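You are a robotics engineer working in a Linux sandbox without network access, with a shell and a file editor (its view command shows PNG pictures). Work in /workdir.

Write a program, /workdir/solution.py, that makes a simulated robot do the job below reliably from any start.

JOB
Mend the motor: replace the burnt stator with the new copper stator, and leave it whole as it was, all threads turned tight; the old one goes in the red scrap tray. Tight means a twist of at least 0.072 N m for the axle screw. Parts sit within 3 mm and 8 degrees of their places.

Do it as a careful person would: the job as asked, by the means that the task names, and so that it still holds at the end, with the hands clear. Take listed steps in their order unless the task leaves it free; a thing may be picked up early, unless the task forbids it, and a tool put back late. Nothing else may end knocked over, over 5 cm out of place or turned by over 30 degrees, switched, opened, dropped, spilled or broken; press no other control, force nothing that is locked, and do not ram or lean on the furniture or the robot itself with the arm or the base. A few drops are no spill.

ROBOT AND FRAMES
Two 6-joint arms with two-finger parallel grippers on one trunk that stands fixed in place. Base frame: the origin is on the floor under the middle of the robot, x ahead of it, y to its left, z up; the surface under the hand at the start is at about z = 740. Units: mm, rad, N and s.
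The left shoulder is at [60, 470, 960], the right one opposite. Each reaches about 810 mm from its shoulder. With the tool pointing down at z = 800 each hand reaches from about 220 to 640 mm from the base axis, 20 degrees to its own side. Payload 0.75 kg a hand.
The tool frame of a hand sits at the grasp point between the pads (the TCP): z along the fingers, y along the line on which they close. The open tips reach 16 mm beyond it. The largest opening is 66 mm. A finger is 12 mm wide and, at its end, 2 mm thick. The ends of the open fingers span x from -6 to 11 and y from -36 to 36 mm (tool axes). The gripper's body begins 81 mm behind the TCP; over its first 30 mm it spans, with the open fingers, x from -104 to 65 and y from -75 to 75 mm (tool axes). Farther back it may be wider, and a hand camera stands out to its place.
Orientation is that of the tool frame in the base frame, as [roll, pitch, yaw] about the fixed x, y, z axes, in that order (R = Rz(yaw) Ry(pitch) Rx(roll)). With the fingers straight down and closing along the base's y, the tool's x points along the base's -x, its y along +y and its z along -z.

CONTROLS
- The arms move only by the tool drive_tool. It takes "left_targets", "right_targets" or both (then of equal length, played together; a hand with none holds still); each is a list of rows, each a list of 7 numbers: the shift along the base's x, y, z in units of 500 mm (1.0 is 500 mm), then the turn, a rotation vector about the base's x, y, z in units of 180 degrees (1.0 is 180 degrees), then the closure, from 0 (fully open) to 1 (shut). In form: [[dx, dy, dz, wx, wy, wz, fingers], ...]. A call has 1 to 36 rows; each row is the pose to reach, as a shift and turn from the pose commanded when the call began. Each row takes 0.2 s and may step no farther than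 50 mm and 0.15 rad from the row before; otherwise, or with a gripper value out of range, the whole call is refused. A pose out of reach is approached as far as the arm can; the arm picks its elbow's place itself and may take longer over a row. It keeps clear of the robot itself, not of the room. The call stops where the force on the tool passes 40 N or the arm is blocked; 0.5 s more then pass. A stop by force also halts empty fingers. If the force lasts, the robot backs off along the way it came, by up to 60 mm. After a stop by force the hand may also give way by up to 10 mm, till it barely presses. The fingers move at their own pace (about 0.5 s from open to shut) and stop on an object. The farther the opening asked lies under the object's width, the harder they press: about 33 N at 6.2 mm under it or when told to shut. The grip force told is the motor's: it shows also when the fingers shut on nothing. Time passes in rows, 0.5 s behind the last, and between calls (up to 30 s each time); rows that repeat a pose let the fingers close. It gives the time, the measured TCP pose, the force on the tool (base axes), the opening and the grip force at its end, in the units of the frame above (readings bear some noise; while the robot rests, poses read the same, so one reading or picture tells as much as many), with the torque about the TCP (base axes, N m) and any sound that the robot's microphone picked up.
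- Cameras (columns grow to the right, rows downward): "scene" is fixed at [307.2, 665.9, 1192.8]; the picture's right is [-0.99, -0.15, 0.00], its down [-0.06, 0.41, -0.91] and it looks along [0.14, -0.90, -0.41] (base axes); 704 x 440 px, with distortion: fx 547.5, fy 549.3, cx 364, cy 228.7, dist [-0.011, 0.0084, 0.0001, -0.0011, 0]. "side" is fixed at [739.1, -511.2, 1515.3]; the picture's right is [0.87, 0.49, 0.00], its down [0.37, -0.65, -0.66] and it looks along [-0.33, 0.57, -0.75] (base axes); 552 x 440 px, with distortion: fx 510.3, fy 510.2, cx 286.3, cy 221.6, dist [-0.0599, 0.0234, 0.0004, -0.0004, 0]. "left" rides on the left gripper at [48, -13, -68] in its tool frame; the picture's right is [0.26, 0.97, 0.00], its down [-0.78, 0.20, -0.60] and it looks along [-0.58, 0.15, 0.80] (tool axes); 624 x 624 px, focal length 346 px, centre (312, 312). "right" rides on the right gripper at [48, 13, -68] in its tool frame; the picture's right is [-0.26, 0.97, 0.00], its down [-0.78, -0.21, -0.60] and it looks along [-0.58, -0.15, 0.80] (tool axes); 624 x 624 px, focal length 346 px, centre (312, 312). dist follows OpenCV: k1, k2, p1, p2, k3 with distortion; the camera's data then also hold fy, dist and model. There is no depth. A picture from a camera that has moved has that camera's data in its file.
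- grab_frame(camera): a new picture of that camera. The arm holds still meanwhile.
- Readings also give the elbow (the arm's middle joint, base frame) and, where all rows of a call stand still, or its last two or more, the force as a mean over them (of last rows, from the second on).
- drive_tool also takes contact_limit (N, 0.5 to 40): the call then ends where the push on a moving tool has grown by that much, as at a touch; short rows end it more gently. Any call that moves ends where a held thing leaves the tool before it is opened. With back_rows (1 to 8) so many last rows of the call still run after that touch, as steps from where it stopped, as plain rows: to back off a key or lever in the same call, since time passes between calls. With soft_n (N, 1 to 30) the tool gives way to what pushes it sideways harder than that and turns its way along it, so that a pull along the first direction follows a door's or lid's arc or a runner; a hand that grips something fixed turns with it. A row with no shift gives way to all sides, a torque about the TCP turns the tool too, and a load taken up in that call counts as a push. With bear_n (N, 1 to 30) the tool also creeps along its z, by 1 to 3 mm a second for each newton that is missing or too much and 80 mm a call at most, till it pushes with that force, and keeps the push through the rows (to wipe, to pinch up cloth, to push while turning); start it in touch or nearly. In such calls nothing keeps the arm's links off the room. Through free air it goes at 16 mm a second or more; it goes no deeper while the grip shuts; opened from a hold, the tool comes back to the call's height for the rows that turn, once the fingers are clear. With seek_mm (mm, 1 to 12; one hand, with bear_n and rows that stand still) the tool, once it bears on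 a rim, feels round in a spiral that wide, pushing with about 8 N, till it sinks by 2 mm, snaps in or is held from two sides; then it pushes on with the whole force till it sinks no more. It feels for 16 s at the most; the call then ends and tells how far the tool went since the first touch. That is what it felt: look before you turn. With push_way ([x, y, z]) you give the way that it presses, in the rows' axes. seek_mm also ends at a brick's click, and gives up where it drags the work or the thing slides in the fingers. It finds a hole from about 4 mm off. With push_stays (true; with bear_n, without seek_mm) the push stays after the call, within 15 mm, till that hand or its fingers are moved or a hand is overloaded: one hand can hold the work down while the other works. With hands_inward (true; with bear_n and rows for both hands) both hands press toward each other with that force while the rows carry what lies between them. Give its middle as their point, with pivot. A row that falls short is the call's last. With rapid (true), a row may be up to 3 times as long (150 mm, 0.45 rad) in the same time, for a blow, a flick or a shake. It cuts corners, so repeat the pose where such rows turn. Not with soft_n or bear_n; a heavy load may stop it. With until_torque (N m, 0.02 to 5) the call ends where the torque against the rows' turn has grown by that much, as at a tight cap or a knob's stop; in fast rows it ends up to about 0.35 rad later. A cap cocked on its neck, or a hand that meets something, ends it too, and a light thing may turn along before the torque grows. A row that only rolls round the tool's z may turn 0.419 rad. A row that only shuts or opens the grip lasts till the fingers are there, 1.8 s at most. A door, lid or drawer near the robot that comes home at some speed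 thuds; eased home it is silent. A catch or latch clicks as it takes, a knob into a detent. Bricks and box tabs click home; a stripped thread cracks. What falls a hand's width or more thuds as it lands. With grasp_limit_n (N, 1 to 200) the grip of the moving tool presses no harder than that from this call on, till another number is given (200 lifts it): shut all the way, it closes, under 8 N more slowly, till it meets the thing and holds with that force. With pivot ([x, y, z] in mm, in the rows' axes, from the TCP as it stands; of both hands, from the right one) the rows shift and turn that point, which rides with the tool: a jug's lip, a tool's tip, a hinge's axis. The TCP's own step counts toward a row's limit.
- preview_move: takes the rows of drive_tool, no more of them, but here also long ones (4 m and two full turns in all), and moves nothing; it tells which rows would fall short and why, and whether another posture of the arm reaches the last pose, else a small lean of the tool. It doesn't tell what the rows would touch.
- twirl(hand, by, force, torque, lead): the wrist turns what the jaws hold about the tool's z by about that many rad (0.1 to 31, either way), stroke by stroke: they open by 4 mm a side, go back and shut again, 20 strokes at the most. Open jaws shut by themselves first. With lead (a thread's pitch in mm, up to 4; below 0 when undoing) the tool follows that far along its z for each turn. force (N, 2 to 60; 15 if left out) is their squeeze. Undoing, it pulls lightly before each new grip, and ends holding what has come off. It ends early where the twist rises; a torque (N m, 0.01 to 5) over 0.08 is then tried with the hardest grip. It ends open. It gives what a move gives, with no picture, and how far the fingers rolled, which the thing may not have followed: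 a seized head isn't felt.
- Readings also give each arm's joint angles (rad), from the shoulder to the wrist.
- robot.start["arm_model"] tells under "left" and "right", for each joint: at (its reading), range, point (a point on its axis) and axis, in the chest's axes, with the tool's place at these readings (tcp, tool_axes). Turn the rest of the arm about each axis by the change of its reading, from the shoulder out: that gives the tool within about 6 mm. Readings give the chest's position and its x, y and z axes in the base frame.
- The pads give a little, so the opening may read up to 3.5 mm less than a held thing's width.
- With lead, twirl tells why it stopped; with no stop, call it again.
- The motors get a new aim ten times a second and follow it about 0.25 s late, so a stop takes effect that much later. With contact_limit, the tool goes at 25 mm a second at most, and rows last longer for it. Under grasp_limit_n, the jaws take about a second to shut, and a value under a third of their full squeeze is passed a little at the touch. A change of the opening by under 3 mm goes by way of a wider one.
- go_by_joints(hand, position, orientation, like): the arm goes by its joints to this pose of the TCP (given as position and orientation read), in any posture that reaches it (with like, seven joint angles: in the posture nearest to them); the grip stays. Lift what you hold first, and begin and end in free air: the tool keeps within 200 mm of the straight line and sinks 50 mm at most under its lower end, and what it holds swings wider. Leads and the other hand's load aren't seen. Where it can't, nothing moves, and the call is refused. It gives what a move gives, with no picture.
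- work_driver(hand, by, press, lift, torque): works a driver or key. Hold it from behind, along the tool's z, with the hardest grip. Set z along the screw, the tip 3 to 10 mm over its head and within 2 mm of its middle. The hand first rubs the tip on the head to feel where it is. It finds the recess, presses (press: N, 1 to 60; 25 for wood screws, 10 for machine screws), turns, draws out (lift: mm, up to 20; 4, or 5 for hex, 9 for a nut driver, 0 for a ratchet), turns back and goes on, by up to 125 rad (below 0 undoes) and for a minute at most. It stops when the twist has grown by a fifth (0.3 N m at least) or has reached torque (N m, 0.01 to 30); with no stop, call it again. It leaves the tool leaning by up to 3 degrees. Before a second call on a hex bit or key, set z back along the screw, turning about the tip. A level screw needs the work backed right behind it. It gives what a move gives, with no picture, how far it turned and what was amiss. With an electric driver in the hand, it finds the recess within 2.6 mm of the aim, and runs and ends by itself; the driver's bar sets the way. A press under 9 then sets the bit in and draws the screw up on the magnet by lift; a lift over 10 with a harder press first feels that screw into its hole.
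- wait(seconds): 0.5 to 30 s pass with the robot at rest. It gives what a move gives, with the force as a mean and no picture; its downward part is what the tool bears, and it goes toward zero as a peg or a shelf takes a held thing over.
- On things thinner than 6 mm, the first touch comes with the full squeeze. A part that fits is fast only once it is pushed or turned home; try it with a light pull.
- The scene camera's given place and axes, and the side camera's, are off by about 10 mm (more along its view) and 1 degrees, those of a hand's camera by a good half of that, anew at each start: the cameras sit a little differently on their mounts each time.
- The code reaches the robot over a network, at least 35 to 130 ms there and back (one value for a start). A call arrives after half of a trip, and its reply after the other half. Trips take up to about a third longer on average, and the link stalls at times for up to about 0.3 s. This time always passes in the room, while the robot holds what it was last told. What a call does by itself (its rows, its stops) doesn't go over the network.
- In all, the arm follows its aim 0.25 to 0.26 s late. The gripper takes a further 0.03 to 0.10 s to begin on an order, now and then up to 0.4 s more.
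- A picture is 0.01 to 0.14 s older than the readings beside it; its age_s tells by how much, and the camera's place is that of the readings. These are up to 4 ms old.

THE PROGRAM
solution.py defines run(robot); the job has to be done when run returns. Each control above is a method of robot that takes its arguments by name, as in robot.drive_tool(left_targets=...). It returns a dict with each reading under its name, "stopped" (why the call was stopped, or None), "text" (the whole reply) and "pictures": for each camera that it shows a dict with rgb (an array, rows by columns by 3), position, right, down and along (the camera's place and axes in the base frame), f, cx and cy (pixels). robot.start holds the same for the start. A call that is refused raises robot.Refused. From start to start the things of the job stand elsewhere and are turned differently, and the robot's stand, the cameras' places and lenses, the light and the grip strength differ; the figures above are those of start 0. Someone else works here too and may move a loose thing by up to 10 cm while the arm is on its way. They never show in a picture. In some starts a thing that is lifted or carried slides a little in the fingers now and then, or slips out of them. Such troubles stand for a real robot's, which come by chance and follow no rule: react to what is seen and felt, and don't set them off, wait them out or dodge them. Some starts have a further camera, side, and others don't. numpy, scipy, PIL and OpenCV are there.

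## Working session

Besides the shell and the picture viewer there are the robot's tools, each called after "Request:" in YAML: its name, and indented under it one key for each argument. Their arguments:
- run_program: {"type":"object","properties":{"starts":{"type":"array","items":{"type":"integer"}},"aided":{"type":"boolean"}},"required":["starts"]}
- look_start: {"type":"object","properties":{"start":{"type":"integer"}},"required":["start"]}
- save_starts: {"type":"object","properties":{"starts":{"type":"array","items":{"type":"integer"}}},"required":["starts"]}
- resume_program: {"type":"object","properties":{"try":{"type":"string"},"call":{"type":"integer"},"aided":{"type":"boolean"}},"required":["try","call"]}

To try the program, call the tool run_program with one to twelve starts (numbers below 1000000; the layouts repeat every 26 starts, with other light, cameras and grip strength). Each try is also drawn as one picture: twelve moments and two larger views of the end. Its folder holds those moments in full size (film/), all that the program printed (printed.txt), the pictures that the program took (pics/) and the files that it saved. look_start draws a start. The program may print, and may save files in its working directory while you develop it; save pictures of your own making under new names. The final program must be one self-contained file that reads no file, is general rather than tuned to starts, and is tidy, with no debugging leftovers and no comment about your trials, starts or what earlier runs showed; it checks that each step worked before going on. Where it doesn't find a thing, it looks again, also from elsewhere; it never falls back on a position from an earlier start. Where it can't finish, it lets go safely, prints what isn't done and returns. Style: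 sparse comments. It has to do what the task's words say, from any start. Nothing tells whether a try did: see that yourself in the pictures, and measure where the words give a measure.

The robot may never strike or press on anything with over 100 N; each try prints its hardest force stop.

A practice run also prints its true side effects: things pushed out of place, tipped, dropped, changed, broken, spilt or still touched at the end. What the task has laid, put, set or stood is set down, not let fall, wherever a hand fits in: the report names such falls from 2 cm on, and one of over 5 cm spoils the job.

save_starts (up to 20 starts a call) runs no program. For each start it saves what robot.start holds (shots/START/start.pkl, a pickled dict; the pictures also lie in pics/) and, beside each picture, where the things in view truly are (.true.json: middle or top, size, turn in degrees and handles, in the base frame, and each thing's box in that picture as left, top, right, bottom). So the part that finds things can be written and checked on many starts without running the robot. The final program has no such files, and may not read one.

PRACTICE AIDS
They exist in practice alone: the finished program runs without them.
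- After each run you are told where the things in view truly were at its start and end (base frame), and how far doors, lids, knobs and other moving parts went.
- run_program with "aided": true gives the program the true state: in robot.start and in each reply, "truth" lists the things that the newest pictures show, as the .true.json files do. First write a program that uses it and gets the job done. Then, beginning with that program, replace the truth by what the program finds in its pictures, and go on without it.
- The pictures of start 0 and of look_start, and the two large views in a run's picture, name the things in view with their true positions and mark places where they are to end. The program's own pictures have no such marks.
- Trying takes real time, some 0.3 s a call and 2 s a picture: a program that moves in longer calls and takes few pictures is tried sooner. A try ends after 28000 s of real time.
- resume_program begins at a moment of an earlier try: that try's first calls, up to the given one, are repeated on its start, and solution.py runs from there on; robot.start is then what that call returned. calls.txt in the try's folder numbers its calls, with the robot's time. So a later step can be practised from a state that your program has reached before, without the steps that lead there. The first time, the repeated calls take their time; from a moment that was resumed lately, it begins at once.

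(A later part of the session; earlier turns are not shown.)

```bash
cd /workdir; cat > dev/rim.sh <<'EOF'
for d in runs/$1*; do echo "=== $d"; grep -E "SABOT|STANCE|MENDED|trying|Error|Trouble|Lost|pinch|lower" $d/out.txt | awk '/SABOT/{f=1} f' | sed -E 's/ grip [0-9].*//; s/ y-?[0-9]+ / /g; s/ \(0\)//g; s/TRUE //g; s/^MENDED \[ ?-?[01]\. +-?[01]\. 62\.\] t0 \[ ?-?0\. +-?0\. 6[56]\.\] t0/ok/; s/(pinch \w+ [0-9]+ w \S+).*/\1/' | cut -c1-110; done
EOF
bash dev/rim.sh 064
```

```text
=== runs/064_start14
SABOTAGE 7.4 [ 7.  3. 64.] t14 [ 8.  3. 68.] t0
    #121 STANCE -0.03 0.52 15 [ 8.  3. 68.] t0 [ 7.  3. 64.] t14
    lower True 2 [-0.79  0.37  0.5 ] F [1.7, 0.4, 3.6]
    #158 STANCE 0.92 0.51 15 [ 0.  0. 66.] t0 [ 0.  0. 62.] t0
ok
SABOTAGE 2.5 [-2.  0. 64.] t14 [-4.  0. 68.] t29
    #198 STANCE 0.06 0.73 180 [-4.  0. 68.] t29 [-2.  0. 64.] t14
    pinch True 2 w 7.9
    #207 STANCE 0.92 0.55 -150 [ 0.  0. 66.] t0 [ 0.  0. 62.] t0
ok
SABOTAGE 2.6 [ 0.  0. 62.] t0 [ 0.  0. 66.] t0
    #242 STANCE 0.94 0.54 -150 [ 0.  0. 66.] t0 [ 0.  0. 62.] t0
ok
SABOTAGE 7.9 [ 8. -2. 64.] t14 [ 9. -2. 67.] t27
    #281 STANCE 0.02 0.53 -15 [ 9. -2. 67.] t27 [ 8. -2. 64.] t14
    lower True 3 [0.99 0.64 1.48] F [-1.0, -0.7, 11.5]
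    #317 STANCE 0.22 0.63 165 [-2.  0. 70.] t20 [ 0.  0. 62.] t0
    pinch True 3 w 7.8
    #327 STANCE 0.33 0.64 180 [-3.  0. 71.] t0 [-2.  0. 64.] t13
    pinch True 3 w 7.4
    #337 STANCE 0.07 0.49 165 [-6.  1. 71.] t21 [-3.  0. 64.] t14
    pinch True 2 w 7.8
    #346 STANCE 0.91 0.54 -150 [ 0.  0. 66.] t0 [ 0.  0. 62.] t0
ok
SABOTAGE 6.8 [ 0. -7. 64.] t15 [ 0. -9. 68.] t19
    #381 STANCE -0.01 0.56 -90 [ 0. -9. 68.] t19 [ 0. -7. 64.] t15
    pinch True 3 w 8.0
    #391 STANCE 0.89 0.54 15 [ 0.  0. 66.] t0 [ 0.  0. 62.] t0
ok
SABOTAGE 1.2 [ 0.  0. 62.] t0 [ 0.  0. 66.] t0
    #427 STANCE 0.89 0.50 -150 [ 0.  0. 66.] t0 [ 0.  0. 62.] t0
ok
SABOTAGE 1.8 [-6. -3. 64.] t15 [-8. -5. 68.] t20
    #462 STANCE 0.02 0.47 -150 [-8. -5. 68.] t20 [-6. -3. 64.] t15
    lower True 2 [-0.04 -0.07  0.37] F [-2.0, -1.2, 9.4]
    #499 STANCE 0.93 0.51 -150 [ 0.  0. 66.] t0 [ 0.  0. 62.] t0
ok
SABOTAGE 2.0 [-1. -1. 64.] t12 [-2. -3. 68.] t25
    #538 STANCE 0.07 0.68 -135 [-2. -3. 68.] t25 [-1. -1. 64.] t12
    pinch True 2 w 7.8
    #547 STANCE 0.90 0.54 15 [ 0.  0. 66.] t0 [ 0.  0. 62.] t0
ok
SABOTAGE 1.3 [ 0.  0. 62.] t0 [ 0.  0. 66.] t0
    #582 STANCE 0.91 0.52 15 [ 0.  0. 66.] t0 [ 0.  0. 62.] t0
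ok
SABOTAGE 3.0 [-2.  1. 64.] t14 [-5.  1. 71.] t15
    #623 STANCE 0.06 0.67 165 [-5.  1. 71.] t15 [-2.  1. 64.] t14
    pinch True 3 w 7.9
    #633 STANCE 0.20 0.61 -30 [ 2. -1. 70.] t22 [ 0.  0. 62.] t0
    pinch True 5 w 7.9
    if s.n > MAX_CALLS: raise RuntimeError('too many calls')
RuntimeError: too many calls
=== runs/064_start2
SABOTAGE 2.0 [ 0. -1. 62.] t0 [ 0.  0. 66.] t0
    #141 STANCE 0.69 0.48 45 [ 0.  0. 66.] t0 [ 0. -1. 62.] t0
ok
SABOTAGE 2.2 [-1.  0. 62.] t0 [ 0.  0. 66.] t0
    #172 STANCE 0.72 0.47 -150 [ 0.  0. 66.] t0 [-1.  0. 62.] t0
ok
SABOTAGE 7.5 [ 1.  8. 64.] t15 [ 0. 10. 67.] t28
    #207 STANCE 0.04 0.30 90 [ 0. 10. 67.] t28 [ 1.  8. 64.] t15
the washer is not where it was; trying again
    #228 STANCE 0.04 0.25 75 [ 0. 10. 67.] t28 [ 1.  8. 64.] t15
    lower True 2 [ 0.28  0.47 -1.5 ] F [-8.7, -8.8, 6.1]
    #285 STANCE 0.70 0.48 45 [ 0.  0. 66.] t0 [ 0.  0. 62.] t0
ok
SABOTAGE 3.0 [ 3. -3. 64.] t15 [ 5. -5. 70.] t32
    #316 STANCE -0.07 0.32 -45 [ 5. -5. 70.] t32 [ 3. -3. 64.] t15
    pinch True 2 w 7.6
    #325 STANCE 0.63 0.41 -150 [ 0.  0. 66.] t0 [ 0.  0. 62.] t0
ok
SABOTAGE 1.3 [ 0.  0. 62.] t0 [-1.  2. 70.] t21
    #356 STANCE 0.23 0.54 120 [-1.  2. 70.] t21 [ 0.  0. 62.] t0
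    pinch True 3 w 8.1
    #366 STANCE 0.16 0.50 150 [-2.  1. 70.] t23 [ 0. -1. 62.] t0
    pinch True 4 w 7.9
    #377 STANCE 0.21 0.49 135 [-1.  1. 70.] t22 [ 0.  0. 62.] t0
    pinch True 5 w 8.0
    #389 STANCE 0.25 0.48 135 [-1.  1. 70.] t22 [ 0.  0. 62.] t0
    pinch True 3 w 8.0
    #399 STANCE 0.23 0.46 135 [-1.  1. 70.] t22 [ 0.  0. 62.] t0
    pinch True 2 w 8.0
    lower True 2 [ 4.07 -1.3   1.21] F [-1.9, -1.4, 9.4]
    #442 STANCE 0.08 0.41 15 [ 6.  1. 70.] t33 [ 3.  1. 64.] t16
    pinch True 2 w 7.8
    #451 STANCE 0.69 0.43 45 [ 0.  0. 66.] t0 [ 0.  0. 62.] t0
ok
SABOTAGE 1.5 [ 0.  0. 62.] t0 [ 0.  0. 66.] t0
    #482 STANCE 0.70 0.48 30 [ 0.  0. 66.] t0 [ 0.  0. 62.] t0
ok
SABOTAGE 9.9 [-9.  5. 64.] t14 [-9.  5. 68.] t0
    #513 STANCE 0.03 0.40 150 [-9.  5. 68.] t0 [-9.  5. 64.] t14
    pinch True 3 w 8.1
    #523 STANCE -0.04 0.53 150 [-7.  3. 68.] t11 [-6.  2. 64.] t15
    lower True 2 [ 0.53  0.73 -1.23] F [1.3, 1.9, 6.3]
    #554 STANCE 0.69 0.47 30 [ 0.  0. 66.] t0 [ 0.  0. 62.] t0
ok
SABOTAGE 2.3 [-2.  1. 64.] t14 [-3.  2. 68.] t27
    #587 STANCE -0.03 0.56 150 [-3.  2. 68.] t27 [-2.  1. 64.] t14
    pinch True 3 w 7.9
    #597 STANCE 0.66 0.45 30 [ 0.  0. 66.] t0 [ 0.  0. 62.] t0
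ok
SABOTAGE 2.6 [ 1. -1. 64.] t12 [ 4. -1. 69.] t30
    #633 STANCE 0.15 0.59 -15 [ 4. -1. 69.] t30 [ 1. -1. 64.] t12
    pinch True 4 w 7.6
    if s.n > MAX_CALLS: raise RuntimeError('too many calls')
RuntimeError: too many calls
=== runs/064_start20
SABOTAGE 5.3 [ 0. -6. 64.] t15 [ 0. -9. 69.] t33
    #129 STANCE 0.01 0.40 -90 [ 0. -9. 69.] t33 [ 0. -6. 64.] t15
    lower True 2 [ 0.22 -0.83 -1.8 ] F [1.0, 0.0, 10.4]
    #173 STANCE 0.75 0.49 0 [ 0.  0. 66.] t0 [ 0.  0. 62.] t0
ok
SABOTAGE 2.5 [ 3. -1. 64.] t15 [ 6. -2. 70.] t34
    #214 STANCE 0.06 0.43 -15 [ 6. -2. 70.] t34 [ 3. -1. 64.] t15
    pinch True 5 w 7.7
    #226 STANCE 0.70 0.47 -165 [ 0.  0. 66.] t0 [ 0.  0. 62.] t0
ok
SABOTAGE 2.5 [ 2. -2. 64.] t14 [ 3. -3. 68.] t32
    #262 STANCE 0.00 0.49 -60 [ 3. -3. 68.] t32 [ 2. -2. 64.] t14
    pinch True 4 w 7.7
    #273 STANCE 0.70 0.47 -165 [ 0.  0. 66.] t0 [ 0.  0. 62.] t0
ok
SABOTAGE 1.1 [ 0.  0. 62.] t0 [ 0.  0. 66.] t0
    #308 STANCE 0.77 0.47 -165 [ 0.  0. 66.] t0 [ 0.  0. 62.] t0
ok
SABOTAGE 1.1 [ 0.  0. 62.] t0 [ 0.  0. 66.] t0
    #350 STANCE 0.80 0.50 0 [ 0.  0. 66.] t0 [ 0.  0. 62.] t0
ok
SABOTAGE 3.1 [ 0.  0. 62.] t0 [ 0.  0. 66.] t0
    #393 STANCE 0.79 0.51 0 [ 0.  0. 66.] t0 [ 0.  0. 62.] t0
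ok
SABOTAGE 1.7 [ 1. -3. 64.] t14 [ 0. -6. 70.] t31
    #434 STANCE -0.07 0.51 -90 [ 0. -6. 70.] t31 [ 1. -3. 64.] t14
    pinch True 7 w 7.9
    #448 STANCE 0.73 0.49 0 [ 0.  0. 66.] t0 [ 0.  0. 62.] t0
ok
SABOTAGE 2.1 [-2.  0. 64.] t13 [-5.  0. 71.] t15
    #482 STANCE 0.15 0.48 180 [-5.  0. 71.] t15 [-2.  0. 64.] t13
    pinch True 2 w 8.2
    #491 STANCE 0.09 0.45 180 [-7.  0. 70.] t34 [-3.  0. 64.] t15
    pinch True 5 w 8.1
    #503 STANCE 0.74 0.48 0 [ 0.  0. 66.] t0 [ 0.  0. 62.] t0
ok
SABOTAGE 1.1 [ 0.  0. 62.] t0 [ 0.  0. 66.] t0
    #539 STANCE 0.75 0.49 0 [ 0.  0. 66.] t0 [ 0.  0. 62.] t0
ok
SABOTAGE 2.2 [ 0.  1. 62.] t0 [-1. -2. 70.] t23
    #579 STANCE 0.24 0.52 -105 [-1. -2. 70.] t23 [ 0.  1. 62.] t0
    pinch True 2 w 7.7
    #588 STANCE 0.20 0.46 -105 [-1. -2. 70.] t22 [ 0.  1. 62.] t0
    pinch False 6 w 43.7
    #601 STANCE 0.22 0.52 -105 [-1. -2. 70.] t22 [ 0.  1. 62.] t0
    pinch True 7 w 8.0
    #615 STANCE 0.70 0.49 0 [ 0.  0. 66.] t0 [ 0.  0. 62.] t0
ok
SABOTAGE 2.9 [-3. -1. 64.] t14 [-3. -2. 71.] t0
    if s.n > MAX_CALLS: raise RuntimeError('too many calls')
RuntimeError: too many calls
=== runs/064_start25
SABOTAGE 5.8 [-3. -6. 64.] t14 [-3. -8. 68.] t14
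    #121 STANCE -0.00 0.47 -105 [-3. -8. 68.] t14 [-3. -6. 64.] t14
the washer doesn't lie true in the fingers; trying again
the washer doesn't lie true in the fingers; trying again
    lower True 3 [0.68 0.7  1.08] F [-3.5, -2.5, 10.3]
    #191 STANCE 0.21 0.56 135 [-2.  1. 70.] t18 [ 0.  0. 62.] t0
    pinch True 6 w 8.0
    #204 STANCE 0.68 0.46 -15 [ 0.  0. 66.] t0 [ 0.  0. 62.] t0
ok
SABOTAGE 5.7 [ 5. -5. 64.] t14 [ 7. -7. 69.] t34
    #240 STANCE 0.01 0.33 -45 [ 7. -7. 69.] t34 [ 5. -5. 64.] t14
    lower True 2 [ 0.43 -0.01 -0.34] F [-2.0, -0.8, 11.0]
    #277 STANCE 0.75 0.54 -15 [ 0.  0. 66.] t0 [ 0.  0. 62.] t0
ok
the washer doesn't come up; trying again
the washer doesn't come up; trying again
the washer doesn't come up; trying again
the washer slipped out of the fingers; trying again
SABOTAGE 1.7 [ 0.  0. 62.] t0 [ 0.  0. 66.] t0
    #398 STANCE 0.74 0.52 -165 [ 0.  0. 66.] t0 [ 0.  0. 62.] t0
ok
SABOTAGE 3.1 [ 1.  3. 64.] t15 [ 1.  6. 70.] t33
    #439 STANCE -0.02 0.49 90 [ 1.  6. 70.] t33 [ 1.  3. 64.] t15
    pinch True 6 w 8.0
    #452 STANCE 0.71 0.46 -15 [ 0.  0. 66.] t0 [ 0.  0. 62.] t0
ok
SABOTAGE 2.2 [ 3. -3. 64.] t14 [ 5. -5. 70.] t33
    #487 STANCE -0.06 0.39 -45 [ 5. -5. 70.] t33 [ 3. -3. 64.] t14
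    pinch True 2 w 8.0
    #496 STANCE 0.69 0.47 -165 [ 0.  0. 66.] t0 [ 0.  0. 62.] t0
ok
SABOTAGE 3.2 [-3. -1. 64.] t13 [-5.  0. 71.] t15
    #531 STANCE 0.18 0.50 180 [-5.  0. 71.] t15 [-3. -1. 64.] t13
    pinch True 2 w 8.0
    #540 STANCE 0.13 0.60 180 [-4.  0. 68.] t28 [-2.  0. 64.] t13
    pinch True 2 w 8.3
    #549 STANCE 0.70 0.49 -165 [ 0.  0. 66.] t0 [ 0.  0. 62.] t0
ok
SABOTAGE 9.5 [10.  3. 64.] t13 [11.  3. 68.] t0
    #587 STANCE 0.05 0.58 15 [11.  3. 68.] t0 [10.  3. 64.] t13
    lower True 2 [0.89 0.51 0.61] F [-0.1, 0.9, 6.1]
    #624 STANCE 0.78 0.55 -15 [ 0.  0. 66.] t0 [ 0.  0. 62.] t0
ok
    if s.n > MAX_CALLS: raise RuntimeError('too many calls')
RuntimeError: too many calls
=== runs/064_start5
SABOTAGE 2.8 [ 3. -1. 64.] t14 [ 4. -1. 67.] t30
    #127 STANCE -0.00 0.66 -15 [ 4. -1. 67.] t30 [ 3. -1. 64.] t14
    pinch True 7 w 8.0
    #141 STANCE 0.77 0.41 15 [ 0.  0. 66.] t0 [ 0.  0. 62.] t0
ok
the washer slipped out of the fingers; trying again
the washer slipped out of the fingers; trying again
    pinch True 3 w 7.6
    pinch True 1 w 8.0
SABOTAGE 1.1 [ 0.  0. 62.] t0 [ 0.  0. 66.] t0
    #243 STANCE 0.83 0.50 -150 [ 0.  0. 66.] t0 [ 0.  0. 62.] t0
ok
SABOTAGE 1.4 [ 0.  0. 62.] t0 [ 0.  0. 66.] t0
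    #280 STANCE 0.86 0.52 15 [ 0.  0. 66.] t0 [ 0.  0. 62.] t0
ok
SABOTAGE 3.2 [ 2. -4. 64.] t16 [ 4. -6. 70.] t34
    #319 STANCE -0.03 0.51 -60 [ 4. -6. 70.] t34 [ 2. -4. 64.] t16
    pinch True 3 w 8.4
    #329 STANCE 0.00 0.53 -30 [ 6. -5. 68.] t14 [ 4. -4. 64.] t15
    pinch True 4 w 8.7
    #340 STANCE 0.01 0.50 -45 [ 6. -6. 68.] t16 [ 5. -4. 64.] t15
    pinch True 3 w 8.1
    #350 STANCE -0.02 0.51 -45 [ 6. -5. 68.] t11 [ 4. -4. 64.] t15
    lower True 2 [ 1.28  1.35 -2.55] F [0.1, 0.3, 7.1]
    #390 STANCE 0.27 0.58 75 [ 0.  2. 69.] t20 [ 0.  0. 62.] t0
    pinch True 5 w 7.9
    #402 STANCE 0.63 0.49 -150 [ 0.  0. 66.] t0 [ 0.  0. 62.] t0
ok
SABOTAGE 2.3 [ 2. -1. 64.] t14 [ 4. -2. 67.] t30
    #438 STANCE 0.02 0.60 -30 [ 4. -2. 67.] t30 [ 2. -1. 64.] t14
    pinch True 7 w 7.8
    #452 STANCE 0.79 0.48 15 [ 0.  0. 66.] t0 [ 0.  0. 62.] t0
ok
SABOTAGE 2.5 [ 2.  1. 64.] t14 [ 4.  2. 68.] t30
    #489 STANCE 0.09 0.67 30 [ 4.  2. 68.] t30 [ 2.  1. 64.] t14
    pinch True 2 w 7.8
    #498 STANCE 0.77 0.45 15 [ 0.  0. 66.] t0 [ 0.  0. 62.] t0
ok
SABOTAGE 1.6 [ 0.  0. 62.] t0 [ 0.  0. 66.] t0
    #535 STANCE 0.86 0.50 15 [ 0.  0. 66.] t0 [ 0.  0. 62.] t0
ok
SABOTAGE 9.9 [ 8. -7. 64.] t13 [ 9. -8. 67.] t30
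    #574 STANCE 0.12 0.17 -135 [ 9. -8. 67.] t30 [ 8. -7. 64.] t13
the washer is not where it was; trying again
    #601 STANCE 0.12 0.18 -150 [ 9. -8. 67.] t30 [ 8. -7. 64.] t13
    lower True 2 [ 0.84  0.47 -0.66] F [-1.0, -0.4, 7.5]
    #636 STANCE 0.62 0.54 15 [ 0.  0. 66.] t0 [ 0.  0. 62.] t0
ok
    if s.n > MAX_CALLS: raise RuntimeError('too many calls')
RuntimeError: too many calls
=== runs/064_start9
SABOTAGE 2.5 [-3.  4. 64.] t15 [-5.  7. 70.] t33
    #127 STANCE -0.02 0.34 120 [-5.  7. 70.] t33 [-3.  4. 64.] t15
    pinch True 3 w 7.6
    #137 STANCE -0.04 0.31 150 [-6.  5. 70.] t29 [-3.  3. 64.] t14
    pinch True 3 w 7.2
    #147 STANCE 0.00 0.40 135 [-6.  6. 68.] t17 [-5.  5. 64.] t14
    lower True 2 [-0.05  0.32  0.61] F [-2.5, -2.6, 2.7]
    #183 STANCE 0.80 0.47 15 [ 0.  0. 66.] t0 [ 0.  1. 62.] t0
ok
SABOTAGE 2.0 [-4.  0. 64.] t16 [-8.  0. 70.] t34
    #220 STANCE 0.04 0.45 180 [-8.  0. 70.] t34 [-4.  0. 64.] t16
    pinch True 7 w 7.7
    #234 STANCE 0.77 0.47 15 [ 0.  0. 66.] t0 [ 0.  0. 62.] t0
ok
SABOTAGE 2.6 [-1. -6. 64.] t15 [-1. -8. 68.] t17
    #271 STANCE -0.05 0.59 -105 [-1. -8. 68.] t17 [-1. -6. 64.] t15
    lower True 2 [ 0.36  1.38 -0.08] F [4.9, 3.2, 7.5]
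    #337 STANCE 0.84 0.50 15 [ 0.  0. 66.] t0 [ 0.  0. 62.] t0
ok
SABOTAGE 1.0 [ 0.  0. 62.] t0 [ 0.  0. 66.] t0
    #383 STANCE 0.81 0.48 15 [ 0.  0. 66.] t0 [ 0.  0. 62.] t0
ok
SABOTAGE 1.7 [ 0.  0. 62.] t0 [-1. -2. 70.] t21
    #424 STANCE 0.22 0.68 -120 [-1. -2. 70.] t21 [ 0.  0. 62.] t0
    pinch True 3 w 7.8
    #434 STANCE 0.77 0.49 15 [ 0.  0. 66.] t0 [ 0.  0. 62.] t0
ok
SABOTAGE 2.8 [-1.  2. 64.] t14 [-2.  4. 68.] t32
    #471 STANCE -0.05 0.55 120 [-2.  4. 68.] t32 [-1.  2. 64.] t14
    pinch True 7 w 7.8
    #485 STANCE 0.76 0.51 0 [ 0.  0. 66.] t0 [ 0.  0. 62.] t0
ok
SABOTAGE 1.5 [ 0.  0. 62.] t0 [ 0.  0. 66.] t0
    #520 STANCE 0.81 0.51 15 [ 0.  0. 66.] t0 [ 0.  0. 62.] t0
ok
SABOTAGE 1.6 [ 0.  0. 62.] t0 [ 0.  0. 66.] t0
    #554 STANCE 0.83 0.49 -150 [ 0.  0. 66.] t0 [ 0.  0. 62.] t0
ok
SABOTAGE 2.0 [ 0.  0. 62.] t0 [ 0.  0. 66.] t0
    #589 STANCE 0.86 0.52 15 [ 0.  0. 66.] t0 [ 0.  0. 62.] t0
ok
SABOTAGE 1.9 [ 0.  0. 62.] t0 [-2.  1. 70.] t21
    #631 STANCE 0.19 0.55 165 [-2.  1. 70.] t21 [ 0.  0. 62.] t0
    pinch True 7 w 7.5
    if s.n > MAX_CALLS: raise RuntimeError('too many calls')
RuntimeError: too many calls
```

```bash
cd /workdir && wc -l src/*.py && cat src/g_job.py
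```

```text
  129 src/a_geom.py
  270 src/b_edges.py
  279 src/c_arm.py
  311 src/d_things.py
  103 src/e_bench.py
  284 src/f_hands.py
  328 src/g_job.py
 1704 total


# The screw stands this far along the tool's x, so that its head lies well on the pads.
PINCH = 1.5
# A cross recess that follows a stroke of either angle looks least like itself.
LONG_STROKE, SHORT_STROKE = 1.75 * np.pi, .75 * np.pi
TRIES = 6


class Job(Hands):
    def __init__(self, robot):
        super().__init__(robot)
        self.washer, self.screw = Washer(), Screw()

    def survey(self):
        """Find the motor, calibrate each arm on it, and map the table."""
        right, left = self.right, self.left
        left.jump(left.joints_for(*left.to_site(vec(300, 400, 1020), facing(0))))
        shots = []
        for x, y, yaw in LOOKOUTS:
            p, R = right.to_site(vec(x, y, 1000), facing(yaw))
            right.move(p, R) if right.in_step else right.jump(right.joints_for(p, R))
            shots.append(right.look())
        self.busy = right
        fits = [fit for fit in (spot_motor(shot, np.arange(-1.5, 1.6, .1)) for shot in shots) if fit]
        if not fits:
            raise Trouble("can't find the motor")
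        best = max(fits, key=lambda fit: fit.count)
        right.shift_site(best.t * [1, 1, 0])
        right.site = right.site[0] @ spin(azimuth(best.R[:, 0])), right.site[1]
        self.calibrate(right, shots, ((70, 190, -.6, .1), (100, 175, -.2, .3), (25, 180, -1.2, 0), (10, 120, -.6, 0)))
        left.site, left_shots = right.site, []
        for x, y, yaw in LOOKOUTS[1::3]:
            self.travel(left, *left.to_site(vec(x, -y, 1000), facing(-yaw)))
            left_shots.append(left.look())
        self.calibrate(left, left_shots, ((300, 215, 0, .35), (220, 190, .5, .35), (170, 170, -.4, .3), (130, 140, 0, .4)))
        for thing in (self.tray, self.copper):
            fit = self.best_find(thing, shots + left_shots)
            if fit:
                thing.R, thing.t = fit.R, fit.t
        self.bench.redraw()
        self.lean = tilt(right.leaned(90 * UP, DOWN, 32))
        self.heading = heading_of(self.grasp(self.burnt, self.best_grasp(right, self.burnt)[1], 0)[1])

    def level(self):
        """The bell, seen from close by, gives the site's exact height."""
        arm, bell = self.right, self.bell
        self.travel(arm, (SCREW + 28) * UP, facing(self.heading, self.lean))
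        shot = arm.look()
        for _ in range(2):
            self.sight(bell, shot)
            arm.shift_site((bell.t[2] - bell.seat) * UP)
            arm.place_camera(shot)
            self.anchor(arm, shot)
            bell.t, bell.home = bell.seat * UP, bell.R

    def calibrate(self, arm, shots, stances):
        def use(shot):
            arm.place_camera(shot)
            fit = spot_motor(shot, (-.1, 0, .1))
            if fit and norm(fit.t[:2]) < (30 if arm.views else 90):
                arm.calibrate(shot, fit)

        def chart():
            for shot in shots if arm.views else ():
                arm.place_camera(shot)
                self.bench.add(shot)

        for shot in shots:
            use(shot)
        if arm is self.right:
            chart()
        for back, height, turn, lean in stances:
            outward = arm.outward(np.zeros(3))
            R = facing(outward + turn, lean)
            p = arm.within_reach(height * UP - back * spin(outward)[:, 0], R)
            while p[2] < CEILING and self.bench.clearance(arm, p, R, OPEN) < 1.5 * MARGIN:
                p = arm.within_reach(p + 8 * UP, R)
            self.travel(arm, p, R)
            shots.append(arm.look())
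            use(shots[-1])
        if len(arm.views) < 2 or np.abs(arm.offsets).max() > .16:
            arm.views, arm.offsets = [], np.zeros(6)
            raise Trouble(f"the {arm.hand} hand doesn't see the motor well enough")
        chart()

    def over_screw(self, roll, opening=26):
        """Bring the open fingers over the screw with the wrist at roll, and take a picture."""
        arm = self.right
        arm.grip(opening)
        near = self.busy is arm and norm(arm.p[:2]) < 8 and arm.p[2] < SCREW + 25 and tilt(arm.R) < .1
        if not (near and arm.in_step):
            R = arm.leaned((SCREW + 28) * UP, levelled(arm.R) if near else facing(arm.outward(np.zeros(3)) - roll), 8)
            self.travel(arm, (SCREW + 28) * UP, R)
            arm.jump(arm.joints_for((SCREW + 21) * UP, R))
        arm.roll(roll)
        shot = arm.look()
        self.anchor(arm, shot)
        return shot

    def find_screw(self, shot):
        fit = self.screw.fit(shot, np.eye(3), (SCREW + 4) * UP, (.3, .3, 6), (.01, .01, 0))
        if fit:
            self.screw.t = fit.t
        return fit

    def pinch(self, place, side=1.2):
        """Shut the fingers on the screw's head, with their tips at place."""
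        arm = self.right
        R = arm.leaned((SCREW + 21) * UP, levelled(arm.R), 8)
        p = place - R @ [PINCH, 0, TIP]
        if norm((arm.p - p)[:2]) > side or abs(arm.p[2] - p[2]) > .9:
            arm.land(p + .5 * UP, R, side, .9, 6, 8 * UP)
        if norm((arm.p - p)[:2]) > 2.5 or not -1.2 < arm.p[2] - p[2] < 2.2:
            return False
        arm.grip(0)
        return 6.5 < arm.width < 10

    def pinch_upright(self):
        x, y, top = self.screw.t
        return self.pinch(vec(x, y, WASHER + 1.6 + .6 * np.clip(top - SCREW - 1.5, 0, 2.5)))

    def stand_screw(self):
        """A screw that has missed the axle's hole leans on its rim; fingers that shut along its lean stand it up."""
        arm, washer = self.right, self.washer
        for _ in range(5):
            shots = [self.over_screw(roll, 44) for roll in (0, -ROLL)]
            upright, leaning, way = self.screw.stance(shots)
            if upright > max(leaning, .5):
                return True
            for shot in shots:
                fit = washer.fit(shot, washer.R, washer.t, (8, 8, 3), washer.doubt)
                if fit:
                    washer.adopt(fit, shot)
            if leaning < .3 or norm(washer.t[:2]) > 7.5:
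                break
            arm.roll((arm.q[5] + heading_of(arm.R) - way + np.pi / 2 + ROLL) % np.pi - ROLL)
            self.pinch((WASHER + 4.3) * UP, .6)
        return False

    def undo_screw(self, strokes=8):
        for _ in range(2 * strokes + 4):
            if not self.find_screw(self.over_screw(ROLL)):
                raise Trouble("can't see the screw")
            strokes -= self.pinch_upright() and self.right.twist(-ROLL)
            if not strokes:
                return
        raise Trouble("the screw doesn't come out")

    def tighten(self):
        """Run the screw in, then go on in short strokes till its head twice fails to follow the hardest grip."""
        arm, before, whole, stalls, strokes = self.right, None, False, 0, 7
        if arm.load or not (self.washer.on_axle and self.stand_screw()):
            self.put_back_washer()
        for _ in range(24):
            shot = self.over_screw(-ROLL)
            if not self.find_screw(shot):
                raise Lost(self.washer, "doesn't hold the screw over the axle")
            rise, recess = self.screw.t[2] - SCREW, self.screw.recess(shot)
            if before is not None:
                stalls = stalls + (1 if whole else .5) if likeness(recess, before) > .72 else 0
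            if stalls > 1 and rise < 3:
                return
            before = None
            if self.pinch_upright():
                whole = arm.twist((LONG_STROKE if strokes > 0 else SHORT_STROKE) - ROLL)
                strokes = strokes - (rise < 7) if whole or rise > 3 else 0
                before = recess if arm.q[5] > 1.8 - ROLL else None
        raise Trouble("the screw doesn't get tight")

    def take_off(self, part):
        arm = self.right
        if arm.load is not part:
            if self.bench.floor(part.t) < 0:
                return
            try:
                self.take(arm, part)
            except Stuck:
                if part is self.bell:
                    self.undo_screw(3)
                raise
        self.park(arm, arm)

    def scrap(self):
        part, tray = self.burnt, self.tray
        for _ in range(6):
            if tray.t is None:
                self.hunt(tray)
            arm = next((arm for arm in (self.right, self.left) if arm.load is part), None)
            if arm is None:
                arm = self.right if part.on_axle else self.arm_for(part, self.nearer_arm(tray.t))
                if tray.holds(part.t) and not (part.fell and self.best_grasp(arm, part)[0] < 2):
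                    return
                self.take(arm, part)
            places = tray.places(part.radius + 6)
            cost, place, R = self.best_set_down(arm, places, np.linalg.norm(places - tray.t, axis=1) / 40)
            if cost == np.inf:
                self.park(arm, self.left if arm is self.right else self.right)
                self.take(self.left if arm is self.right else self.right, part)
                continue
            self.travel(arm, self.standing(arm, place, R) + 75 * UP, R)
            if self.sight(tray, self.look(arm), 20) < 6:
                self.travel(arm, self.standing(arm, place, R) + 45 * UP, R)
                if self.set_down(arm, place, R):
                    self.sight(part, arm.look())
        raise Trouble("the burnt stator isn't in the tray")

    def arm_for(self, part, wanted):
        return min((self.right, self.left), key=lambda arm: self.best_grasp(arm, part)[0] + (arm is not wanted))

    def seat_pose(self, part):
        """Cost and tool axes with which the right hand best holds its load upright on the axle, turned as it was."""
        arm, options = self.right, []
        for turn in np.arange(0, 6.2, part.period or np.pi / 6):
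            R = spin(turn) @ part.home @ arm.held[0].T
            p = part.seat * UP - R @ arm.held[1]
            able = part.measured and arm.slack(p + 60 * UP, R) > 0 and tilt(R) < max(.2, self.lean + .1)
            cost = self.costs(arm, p, R, part.opening, self.bench.parts)[0] if able else np.inf
            options.append((cost + (part is self.bell and turn > 0), R))
        return min(options, key=lambda option: option[0])

    def fetch(self, part):
        """Get a part into the right hand so that it can go on the axle, by way of the table if need be."""
        right = self.right
        for _ in range(4):
            if part not in (right.load, self.left.load):
                if part.t is None:
                    self.hunt(part)
                elif part is self.copper and not part.inspected:
                    self.inspect(part)
                self.take(self.arm_for(part, right), part)
            arm = right if right.load is part else self.left
            self.look(arm)
            if arm is right and self.seat_pose(part)[0] < np.inf:
                return
            self.park(arm, right)
        raise Trouble(f"can't get a good hold of the {part.name}")

    def line_up(self, part, aim):
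        """Hold a part just over where it enters, true by the pictures; gives the tool's pose with the part seated."""
        arm = self.right
        for _ in range(3):
            cost, R = self.seat_pose(part)
            if cost == np.inf:
                raise Trouble(f"the {part.name} doesn't lie true in the fingers")
            arm.land(aim + (part.seat + part.entry + 4) * UP - R @ arm.held[1], R, .6, 2, worst=9)
            self.anchor(arm, self.look(arm))
            foot = part.t - part.height * part.R[:, 2] - aim
            if norm(foot[:2]) < .7 and tilt(part.R) < .04:
                break
        return aim + part.seat * UP - R @ arm.held[1], R

    def bring(self, part):
        arm = self.right
        self.fetch(part)
        R = self.seat_pose(part)[1]
        self.travel(arm, (AXLE + part.height + 18) * UP - R @ arm.held[1], R)
        self.anchor(arm, self.look(arm))

    def put_back_washer(self):
        """Near the axle's end is enough: standing the screw up draws the washer to the middle."""
        self.bring(self.washer)
        self.right.lower(*self.line_up(self.washer, np.zeros(3)))
        self.release(self.right)
        self.stand_screw()

    def put_on(self, part):
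        arm = self.right
        if part.mounted and arm.load is not part and not part.fell:
            return
        self.bring(part)
        for aim in np.vstack([np.zeros((3, 3)), ring(.6, 0, 4)[0]]):
            p, R = self.line_up(part, aim)
            if arm.lower(p, R):
                self.anchor(arm, self.look(arm))
                if part.mounted:
                    break
            arm.move(p + (part.entry + 14) * UP, R, step=6)
        else:
            raise Trouble(f"the {part.name} doesn't go on the axle")
        self.release(arm)
        shot = arm.look()
        self.anchor(arm, shot)
        fit = part.fit(shot, levelled(part.R), part.seat * UP, (.5, .5, 6), (.015, .015, .2))
        if not fit or fit.t[2] > part.seat + 2.8:
            raise Lost(part, "doesn't sit on the axle")
        part.R, part.t = levelled(fit.R), part.seat * UP

    def recover(self):
        arm = self.busy
        if arm:
            if not arm.load:
                arm.relax()
                arm.grip(min(OPEN, arm.width + 14))
            p, R = arm.pose
            if p[2] < 130:
                arm.move(arm.within_reach(p + 45 * UP, R), R, step=10)

    def attempt(self, step, *args):
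        lost = None
        for count in range(TRIES):
            try:
                if count:
                    self.recover()
                if lost:
                    self.hunt(lost)
                lost = None
                return step(*args)
            except Trouble as trouble:
                if count == TRIES - 1:
                    raise
                print(f'{trouble}; trying again')
                lost = getattr(trouble, 'thing', lost)

    def steps(self):
        return [('look over the table', self.survey), ('measure the motor', self.level), ('undo the screw', self.undo_screw),
                ('take off the rotor bell', self.take_off, self.bell), ('take off the bearing', self.take_off, self.bearing),
                ('put the burnt stator in the tray', self.scrap), ('put on the copper stator', self.put_on, self.copper),
                ('put on the bearing', self.put_on, self.bearing), ('put on the rotor bell', self.put_on, self.bell),
                ('turn the screw tight', self.tighten)]

    def withdraw(self):
        arm = self.busy
        if arm:
            if arm.load:
                self.park(arm, arm)
            self.recover()
            self.rest(arm)
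```

```bash
cd /workdir && grep -n -i "force\|stop" runs/064_start2/out.txt | head -40; ls runs | tail -20
```

```text
84:  #101 168s drive_tool {} stopped in row 8 (right hand): the force on the tool passed its limit at 40 N (the readings are from after the stop); the commanded pose is now the measured one ['stops so far: 1, the hardest at 40 N']
86:  #102 169s drive_tool {} None ['stops so far: 1, the hardest at 40 N']
87:  #103 170s drive_tool {} None ['stops so far: 1, the hardest at 40 N']
88:  #104 171s drive_tool {} None ['stops so far: 1, the hardest at 40 N']
89:  #105 172s drive_tool {} None ['stops so far: 1, the hardest at 40 N']
90:  #106 173s go_by_joints {} None ['stops so far: 1, the hardest at 40 N']
92:  #107 174s go_by_joints {} None ['stops so far: 1, the hardest at 40 N']
93:  #108 175s drive_tool {} None ['stops so far: 1, the hardest at 40 N']
97:  #110 177s drive_tool {} None ['stops so far: 1, the hardest at 40 N']
99:  #111 178s drive_tool {} None ['stops so far: 1, the hardest at 40 N']
101:  #112 182s drive_tool {} None ['stops so far: 1, the hardest at 40 N']
105:  #113 183s drive_tool {} None ['stops so far: 1, the hardest at 40 N']
106:  #114 184s drive_tool {} None ['stops so far: 1, the hardest at 40 N']
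107:  #115 189s drive_tool {} None ['stops so far: 1, the hardest at 40 N']
111:  #117 191s drive_tool {} None ['stops so far: 1, the hardest at 40 N']
115:  #119 193s drive_tool {} None ['stops so far: 1, the hardest at 40 N']
116:  #120 194s drive_tool {} None ['stops so far: 1, the hardest at 40 N']
120:  #122 195s drive_tool {} None ['stops so far: 1, the hardest at 40 N']
122:  #123 197s drive_tool {} None ['stops so far: 1, the hardest at 40 N']
123:  #124 198s drive_tool {} None ['stops so far: 1, the hardest at 40 N']
124:  #125 199s drive_tool {} None ['stops so far: 1, the hardest at 40 N']
130:  #127 201s drive_tool {} None ['stops so far: 1, the hardest at 40 N']
132:  #128 202s drive_tool {} None ['stops so far: 1, the hardest at 40 N']
134:  #129 203s drive_tool {} None ['stops so far: 1, the hardest at 40 N']
135:  #130 204s drive_tool {} None ['stops so far: 1, the hardest at 40 N']
136:  #131 205s drive_tool {} None ['stops so far: 1, the hardest at 40 N']
139:  #133 206s drive_tool {} None ['stops so far: 1, the hardest at 40 N']
140:  #134 208s drive_tool {} None ['stops so far: 1, the hardest at 40 N']
141:  #135 209s drive_tool {} None ['stops so far: 1, the hardest at 40 N']
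143:  #136 209s go_by_joints {} None ['stops so far: 1, the hardest at 40 N']
144:  #137 210s drive_tool {} None ['stops so far: 1, the hardest at 40 N']
146:  #139 211s drive_tool {} None ['stops so far: 1, the hardest at 40 N']
147:  #140 213s drive_tool {} None ['stops so far: 1, the hardest at 40 N']
150:  #142 214s drive_tool {} None ['stops so far: 1, the hardest at 40 N']
151:  #143 215s drive_tool {} None ['stops so far: 1, the hardest at 40 N']
158:  #145 217s drive_tool {} None ['stops so far: 1, the hardest at 40 N']
159:  #146 218s drive_tool {} None ['stops so far: 1, the hardest at 40 N']
160:  #147 222s drive_tool {} None ['stops so far: 1, the hardest at 40 N']
164:  #149 224s drive_tool {} None ['stops so far: 1, the hardest at 40 N']
168:  #151 226s drive_tool {} None ['stops so far: 1, the hardest at 40 N']
062_start208
062_start209
062_start210
062_start211
062_start212
062_start213
062_start214
062_start215
063_start14
063_start2
063_start20
063_start25
063_start5
063_start9
064_start14
064_start2
064_start20
064_start25
064_start5
064_start9
```

```bash
cd /workdir && sed -n 60,100p runs/064_start2/out.txt | cut -c1-260; cat dev/x_rim.py; cat dev/rim.sh
```

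```text
    twist True -2.90 of -2.90 [-1.36  0.13 87.17] w 7.1 F [8.0, 9.5, 5.7] T [-0.12, 0.16, -0.02]
      shift [-0.18  0.07 -0.  ]
      #71 fit screw m0.82 s0.69 n22 [-0.29  0.47 73.13] d [-0.29  0.47 -2.17] [0.  0.1] y0.0 
    #71 screw 1.83 TRUE [ 0.  0. 64.] y144 t0 (0) TRUE [ 0.  0. 62.] y-90 t0 (0)
      land True 5 at [-1.15 -0.76 85.3 ] miss [ 0.29 -0.26  0.61] [ 0.3  0.  -0. ] sag [  1. -20. -16.   0.   7.   1.]
    pinch True 6 w 7.9 [-0.9  -1.06 85.68] [-2.7, -3.3, 3.6] grip 33.0 TRUE [ 0.  0. 42.] y-90 t0 (0)
    twist True -2.89 of -2.90 [-1.9  -0.26 86.28] w 7.9 F [2.9, 3.4, -2.0] T [0.03, 0.05, -0.01]
      shift [ 0.15  0.29 -0.  ]
      #81 fit screw m0.78 s0.72 n23 [-0.22  0.4  74.12] d [-0.22  0.4  -1.18] [0.  0.1] y0.0 
    #81 screw 2.82 TRUE [ 0.  0. 64.] y113 t0 (0) TRUE [ 0.  0. 62.] y-90 t0 (0)
      land True 3 at [-1.08 -0.83 85.89] miss [0.05 0.12 0.88] [ 0.   0.1 -0.2] sag [  1. -20. -14.   1.   6.   0.]
    pinch True 4 w 7.8 [-0.93 -0.81 86.57] [-0.5, -1.2, 5.2] grip 32.7 TRUE [ 0.  0. 42.] y-90 t0 (0)
    twist True -2.89 of -2.90 [-1.43 -0.21 87.28] w 7.8 F [9.2, 11.1, 3.0] T [0.05, -0.01, 0.01]
      shift [ 0.03 -0.57 -0.  ]
      #89 fit screw m0.76 s0.75 n24 [-0.21  0.5  74.68] d [-0.21  0.5  -0.62] [-0.   0.2] y-0.0 
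    #89 screw 3.38 TRUE [ 0.  0. 65.] y85 t0 (0) TRUE [ 0.  0. 62.] y-90 t0 (0)
      land True 4 at [-1.07 -0.73 86.23] miss [0.39 0.05 0.54] [-0.1 -0.1  0. ] sag [  1. -21. -13.   1.   6.   0.]
    pinch True 5 w 7.8 [-1.5  -0.85 85.29] [-11.6, -10.6, 1.2] grip 32.8 TRUE [ 0.  0. 42.] y-90 t0 (0)
    twist True -2.90 of -2.90 [-1.58  0.44 86.11] w 7.8 F [1.0, 1.6, -1.1] T [0.09, -0.15, -0.03]
      shift [-0.45 -0.03 -0.  ]
      #98 fit screw m0.69 s0.59 n19 [-0.37  0.32 74.4 ] d [-0.37  0.32 -0.9 ] [0.  0.1] y0.0 
    #98 screw 3.10 TRUE [ 0.  0. 66.] y52 t0 (0) TRUE [ 0.  0. 62.] y-90 t0 (0)
      land True 1 at [-1.23 -0.9  86.06] miss [ 0.71 -0.21  0.08] [0.  0.  0.2] sag [  1. -22. -12.   1.   5.   1.]
    pinch True 2 w 8.0 [-1.32 -0.84 83.4 ] [8.6, 10.6, 7.0] grip 32.9 TRUE [ 0.  0. 42.] y-90 t0 (0)
  #101 168s drive_tool {} stopped in row 8 (right hand): the force on the tool passed its limit at 40 N (the readings are from after the stop); the commanded pose is now the measured one ['stops so far: 1, the hardest at 40 N']
    twist False 1.02 of -2.90 [ 1.85  0.2  84.93] w 8.0 F [5.3, 4.9, 0.1] T [-0.03, 0.13, -0.02]
  #102 169s drive_tool {} None ['stops so far: 1, the hardest at 40 N']
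  #103 170s drive_tool {} None ['stops so far: 1, the hardest at 40 N']
  #104 171s drive_tool {} None ['stops so far: 1, the hardest at 40 N']
  #105 172s drive_tool {} None ['stops so far: 1, the hardest at 40 N']
  #106 173s go_by_joints {} None ['stops so far: 1, the hardest at 40 N']
    #106 travel right 4 [ 0.  0. 99.] yaw -18 lean 0 miss [-1. -1. -3.]
  #107 174s go_by_joints {} None ['stops so far: 1, the hardest at 40 N']
  #108 175s drive_tool {} None ['stops so far: 1, the hardest at 40 N']
      shift [ 0.51  0.07 -0.  ]
      #109 fit screw m0.84 s0.94 n30 [-0.33  0.51 75.11] d [-0.33  0.51 -0.19] [0.1 0.1] y0.0 
    #109 screw 3.81 TRUE [ 0.  0. 66.] y149 t0 (0) TRUE [ 0.  0. 62.] y-90 t0 (0)
  #110 177s drive_tool {} None ['stops so far: 1, the hardest at 40 N']
      land True 1 at [-1.2  -0.71 86.49] miss [-0.42 -0.06  0.89] [0.1 0.1 0.2] sag [  1. -21. -13.   0.   5.   2.]
  #111 178s drive_tool {} None ['stops so far: 1, the hardest at 40 N']
    pinch True 2 w 7.7 [-1.31 -1.19 85.05] [8.3, 9.7, 7.6] grip 33.0 TRUE [ 0.  0. 42.] y-90 t0 (0)
import random
RNG = random.Random(int(time.time() * 1e6) % 1000003 + os.getpid())
MAX_TROUBLES, MAX_CALLS = 12, 640
def sabotage(self, d):
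    arm, w = self.right, self.washer
    if not arm.load:
        w.R, w.t = np.eye(3), w.seat * UP
        if SPY.known['axle screw']['centre'][2] < 815.5: self.undo_screw(2)
        self.take(arm, w)
    off = spin(RNG.uniform(0, 6.28))[:, 0] * d
    self.anchor(arm, self.look(arm))
    R = arm.R; p = off + (w.seat + 2) * UP - R @ arm.held[1]
    arm.land(p + 12 * UP, R, .7, 2, 3); arm.move(p, R, step=3); self.release(arm)
    arm.look(); print('SABOTAGE %.1f' % d, SPY.true('washer'), SPY.true('axle screw'))
    w.R, w.t = np.eye(3), w.seat * UP
def mend(self):
    if self.right.load or not (self.washer.on_axle and self.stand_screw()):
        self.put_back_washer()
    if not self.find_screw(self.over_screw(-ROLL)): raise Lost(self.washer, "doesn't hold the screw")
    print('MENDED', SPY.true('washer'), SPY.true('axle screw'))
_steps = Job.steps
def steps(self):
    s = _steps(self); out = s[:3]
    for k in range(12):
        out += [('sabotage', lambda: sabotage(self, RNG.choice([RNG.uniform(1, 3.2)] * 3 + [RNG.uniform(5, 10)]))), ('mend', lambda: mend(self))]
    return out + s[-1:]
Job.steps = steps
for d in runs/$1*; do echo "=== $d"; grep -E "SABOT|STANCE|MENDED|trying|Error|Trouble|Lost|pinch|lower" $d/out.txt | awk '/SABOT/{f=1} f' | sed -E 's/ grip [0-9].*//; s/ y-?[0-9]+ / /g; s/ \(0\)//g; s/TRUE //g; s/^MENDED \[ ?-?[01]\. +-?[01]\. 62\.\] t0 \[ ?-?0\. +-?0\. 6[56]\.\] t0/ok/; s/(pinch \w+ [0-9]+ w \S+).*/\1/' | cut -c1-110; done
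```

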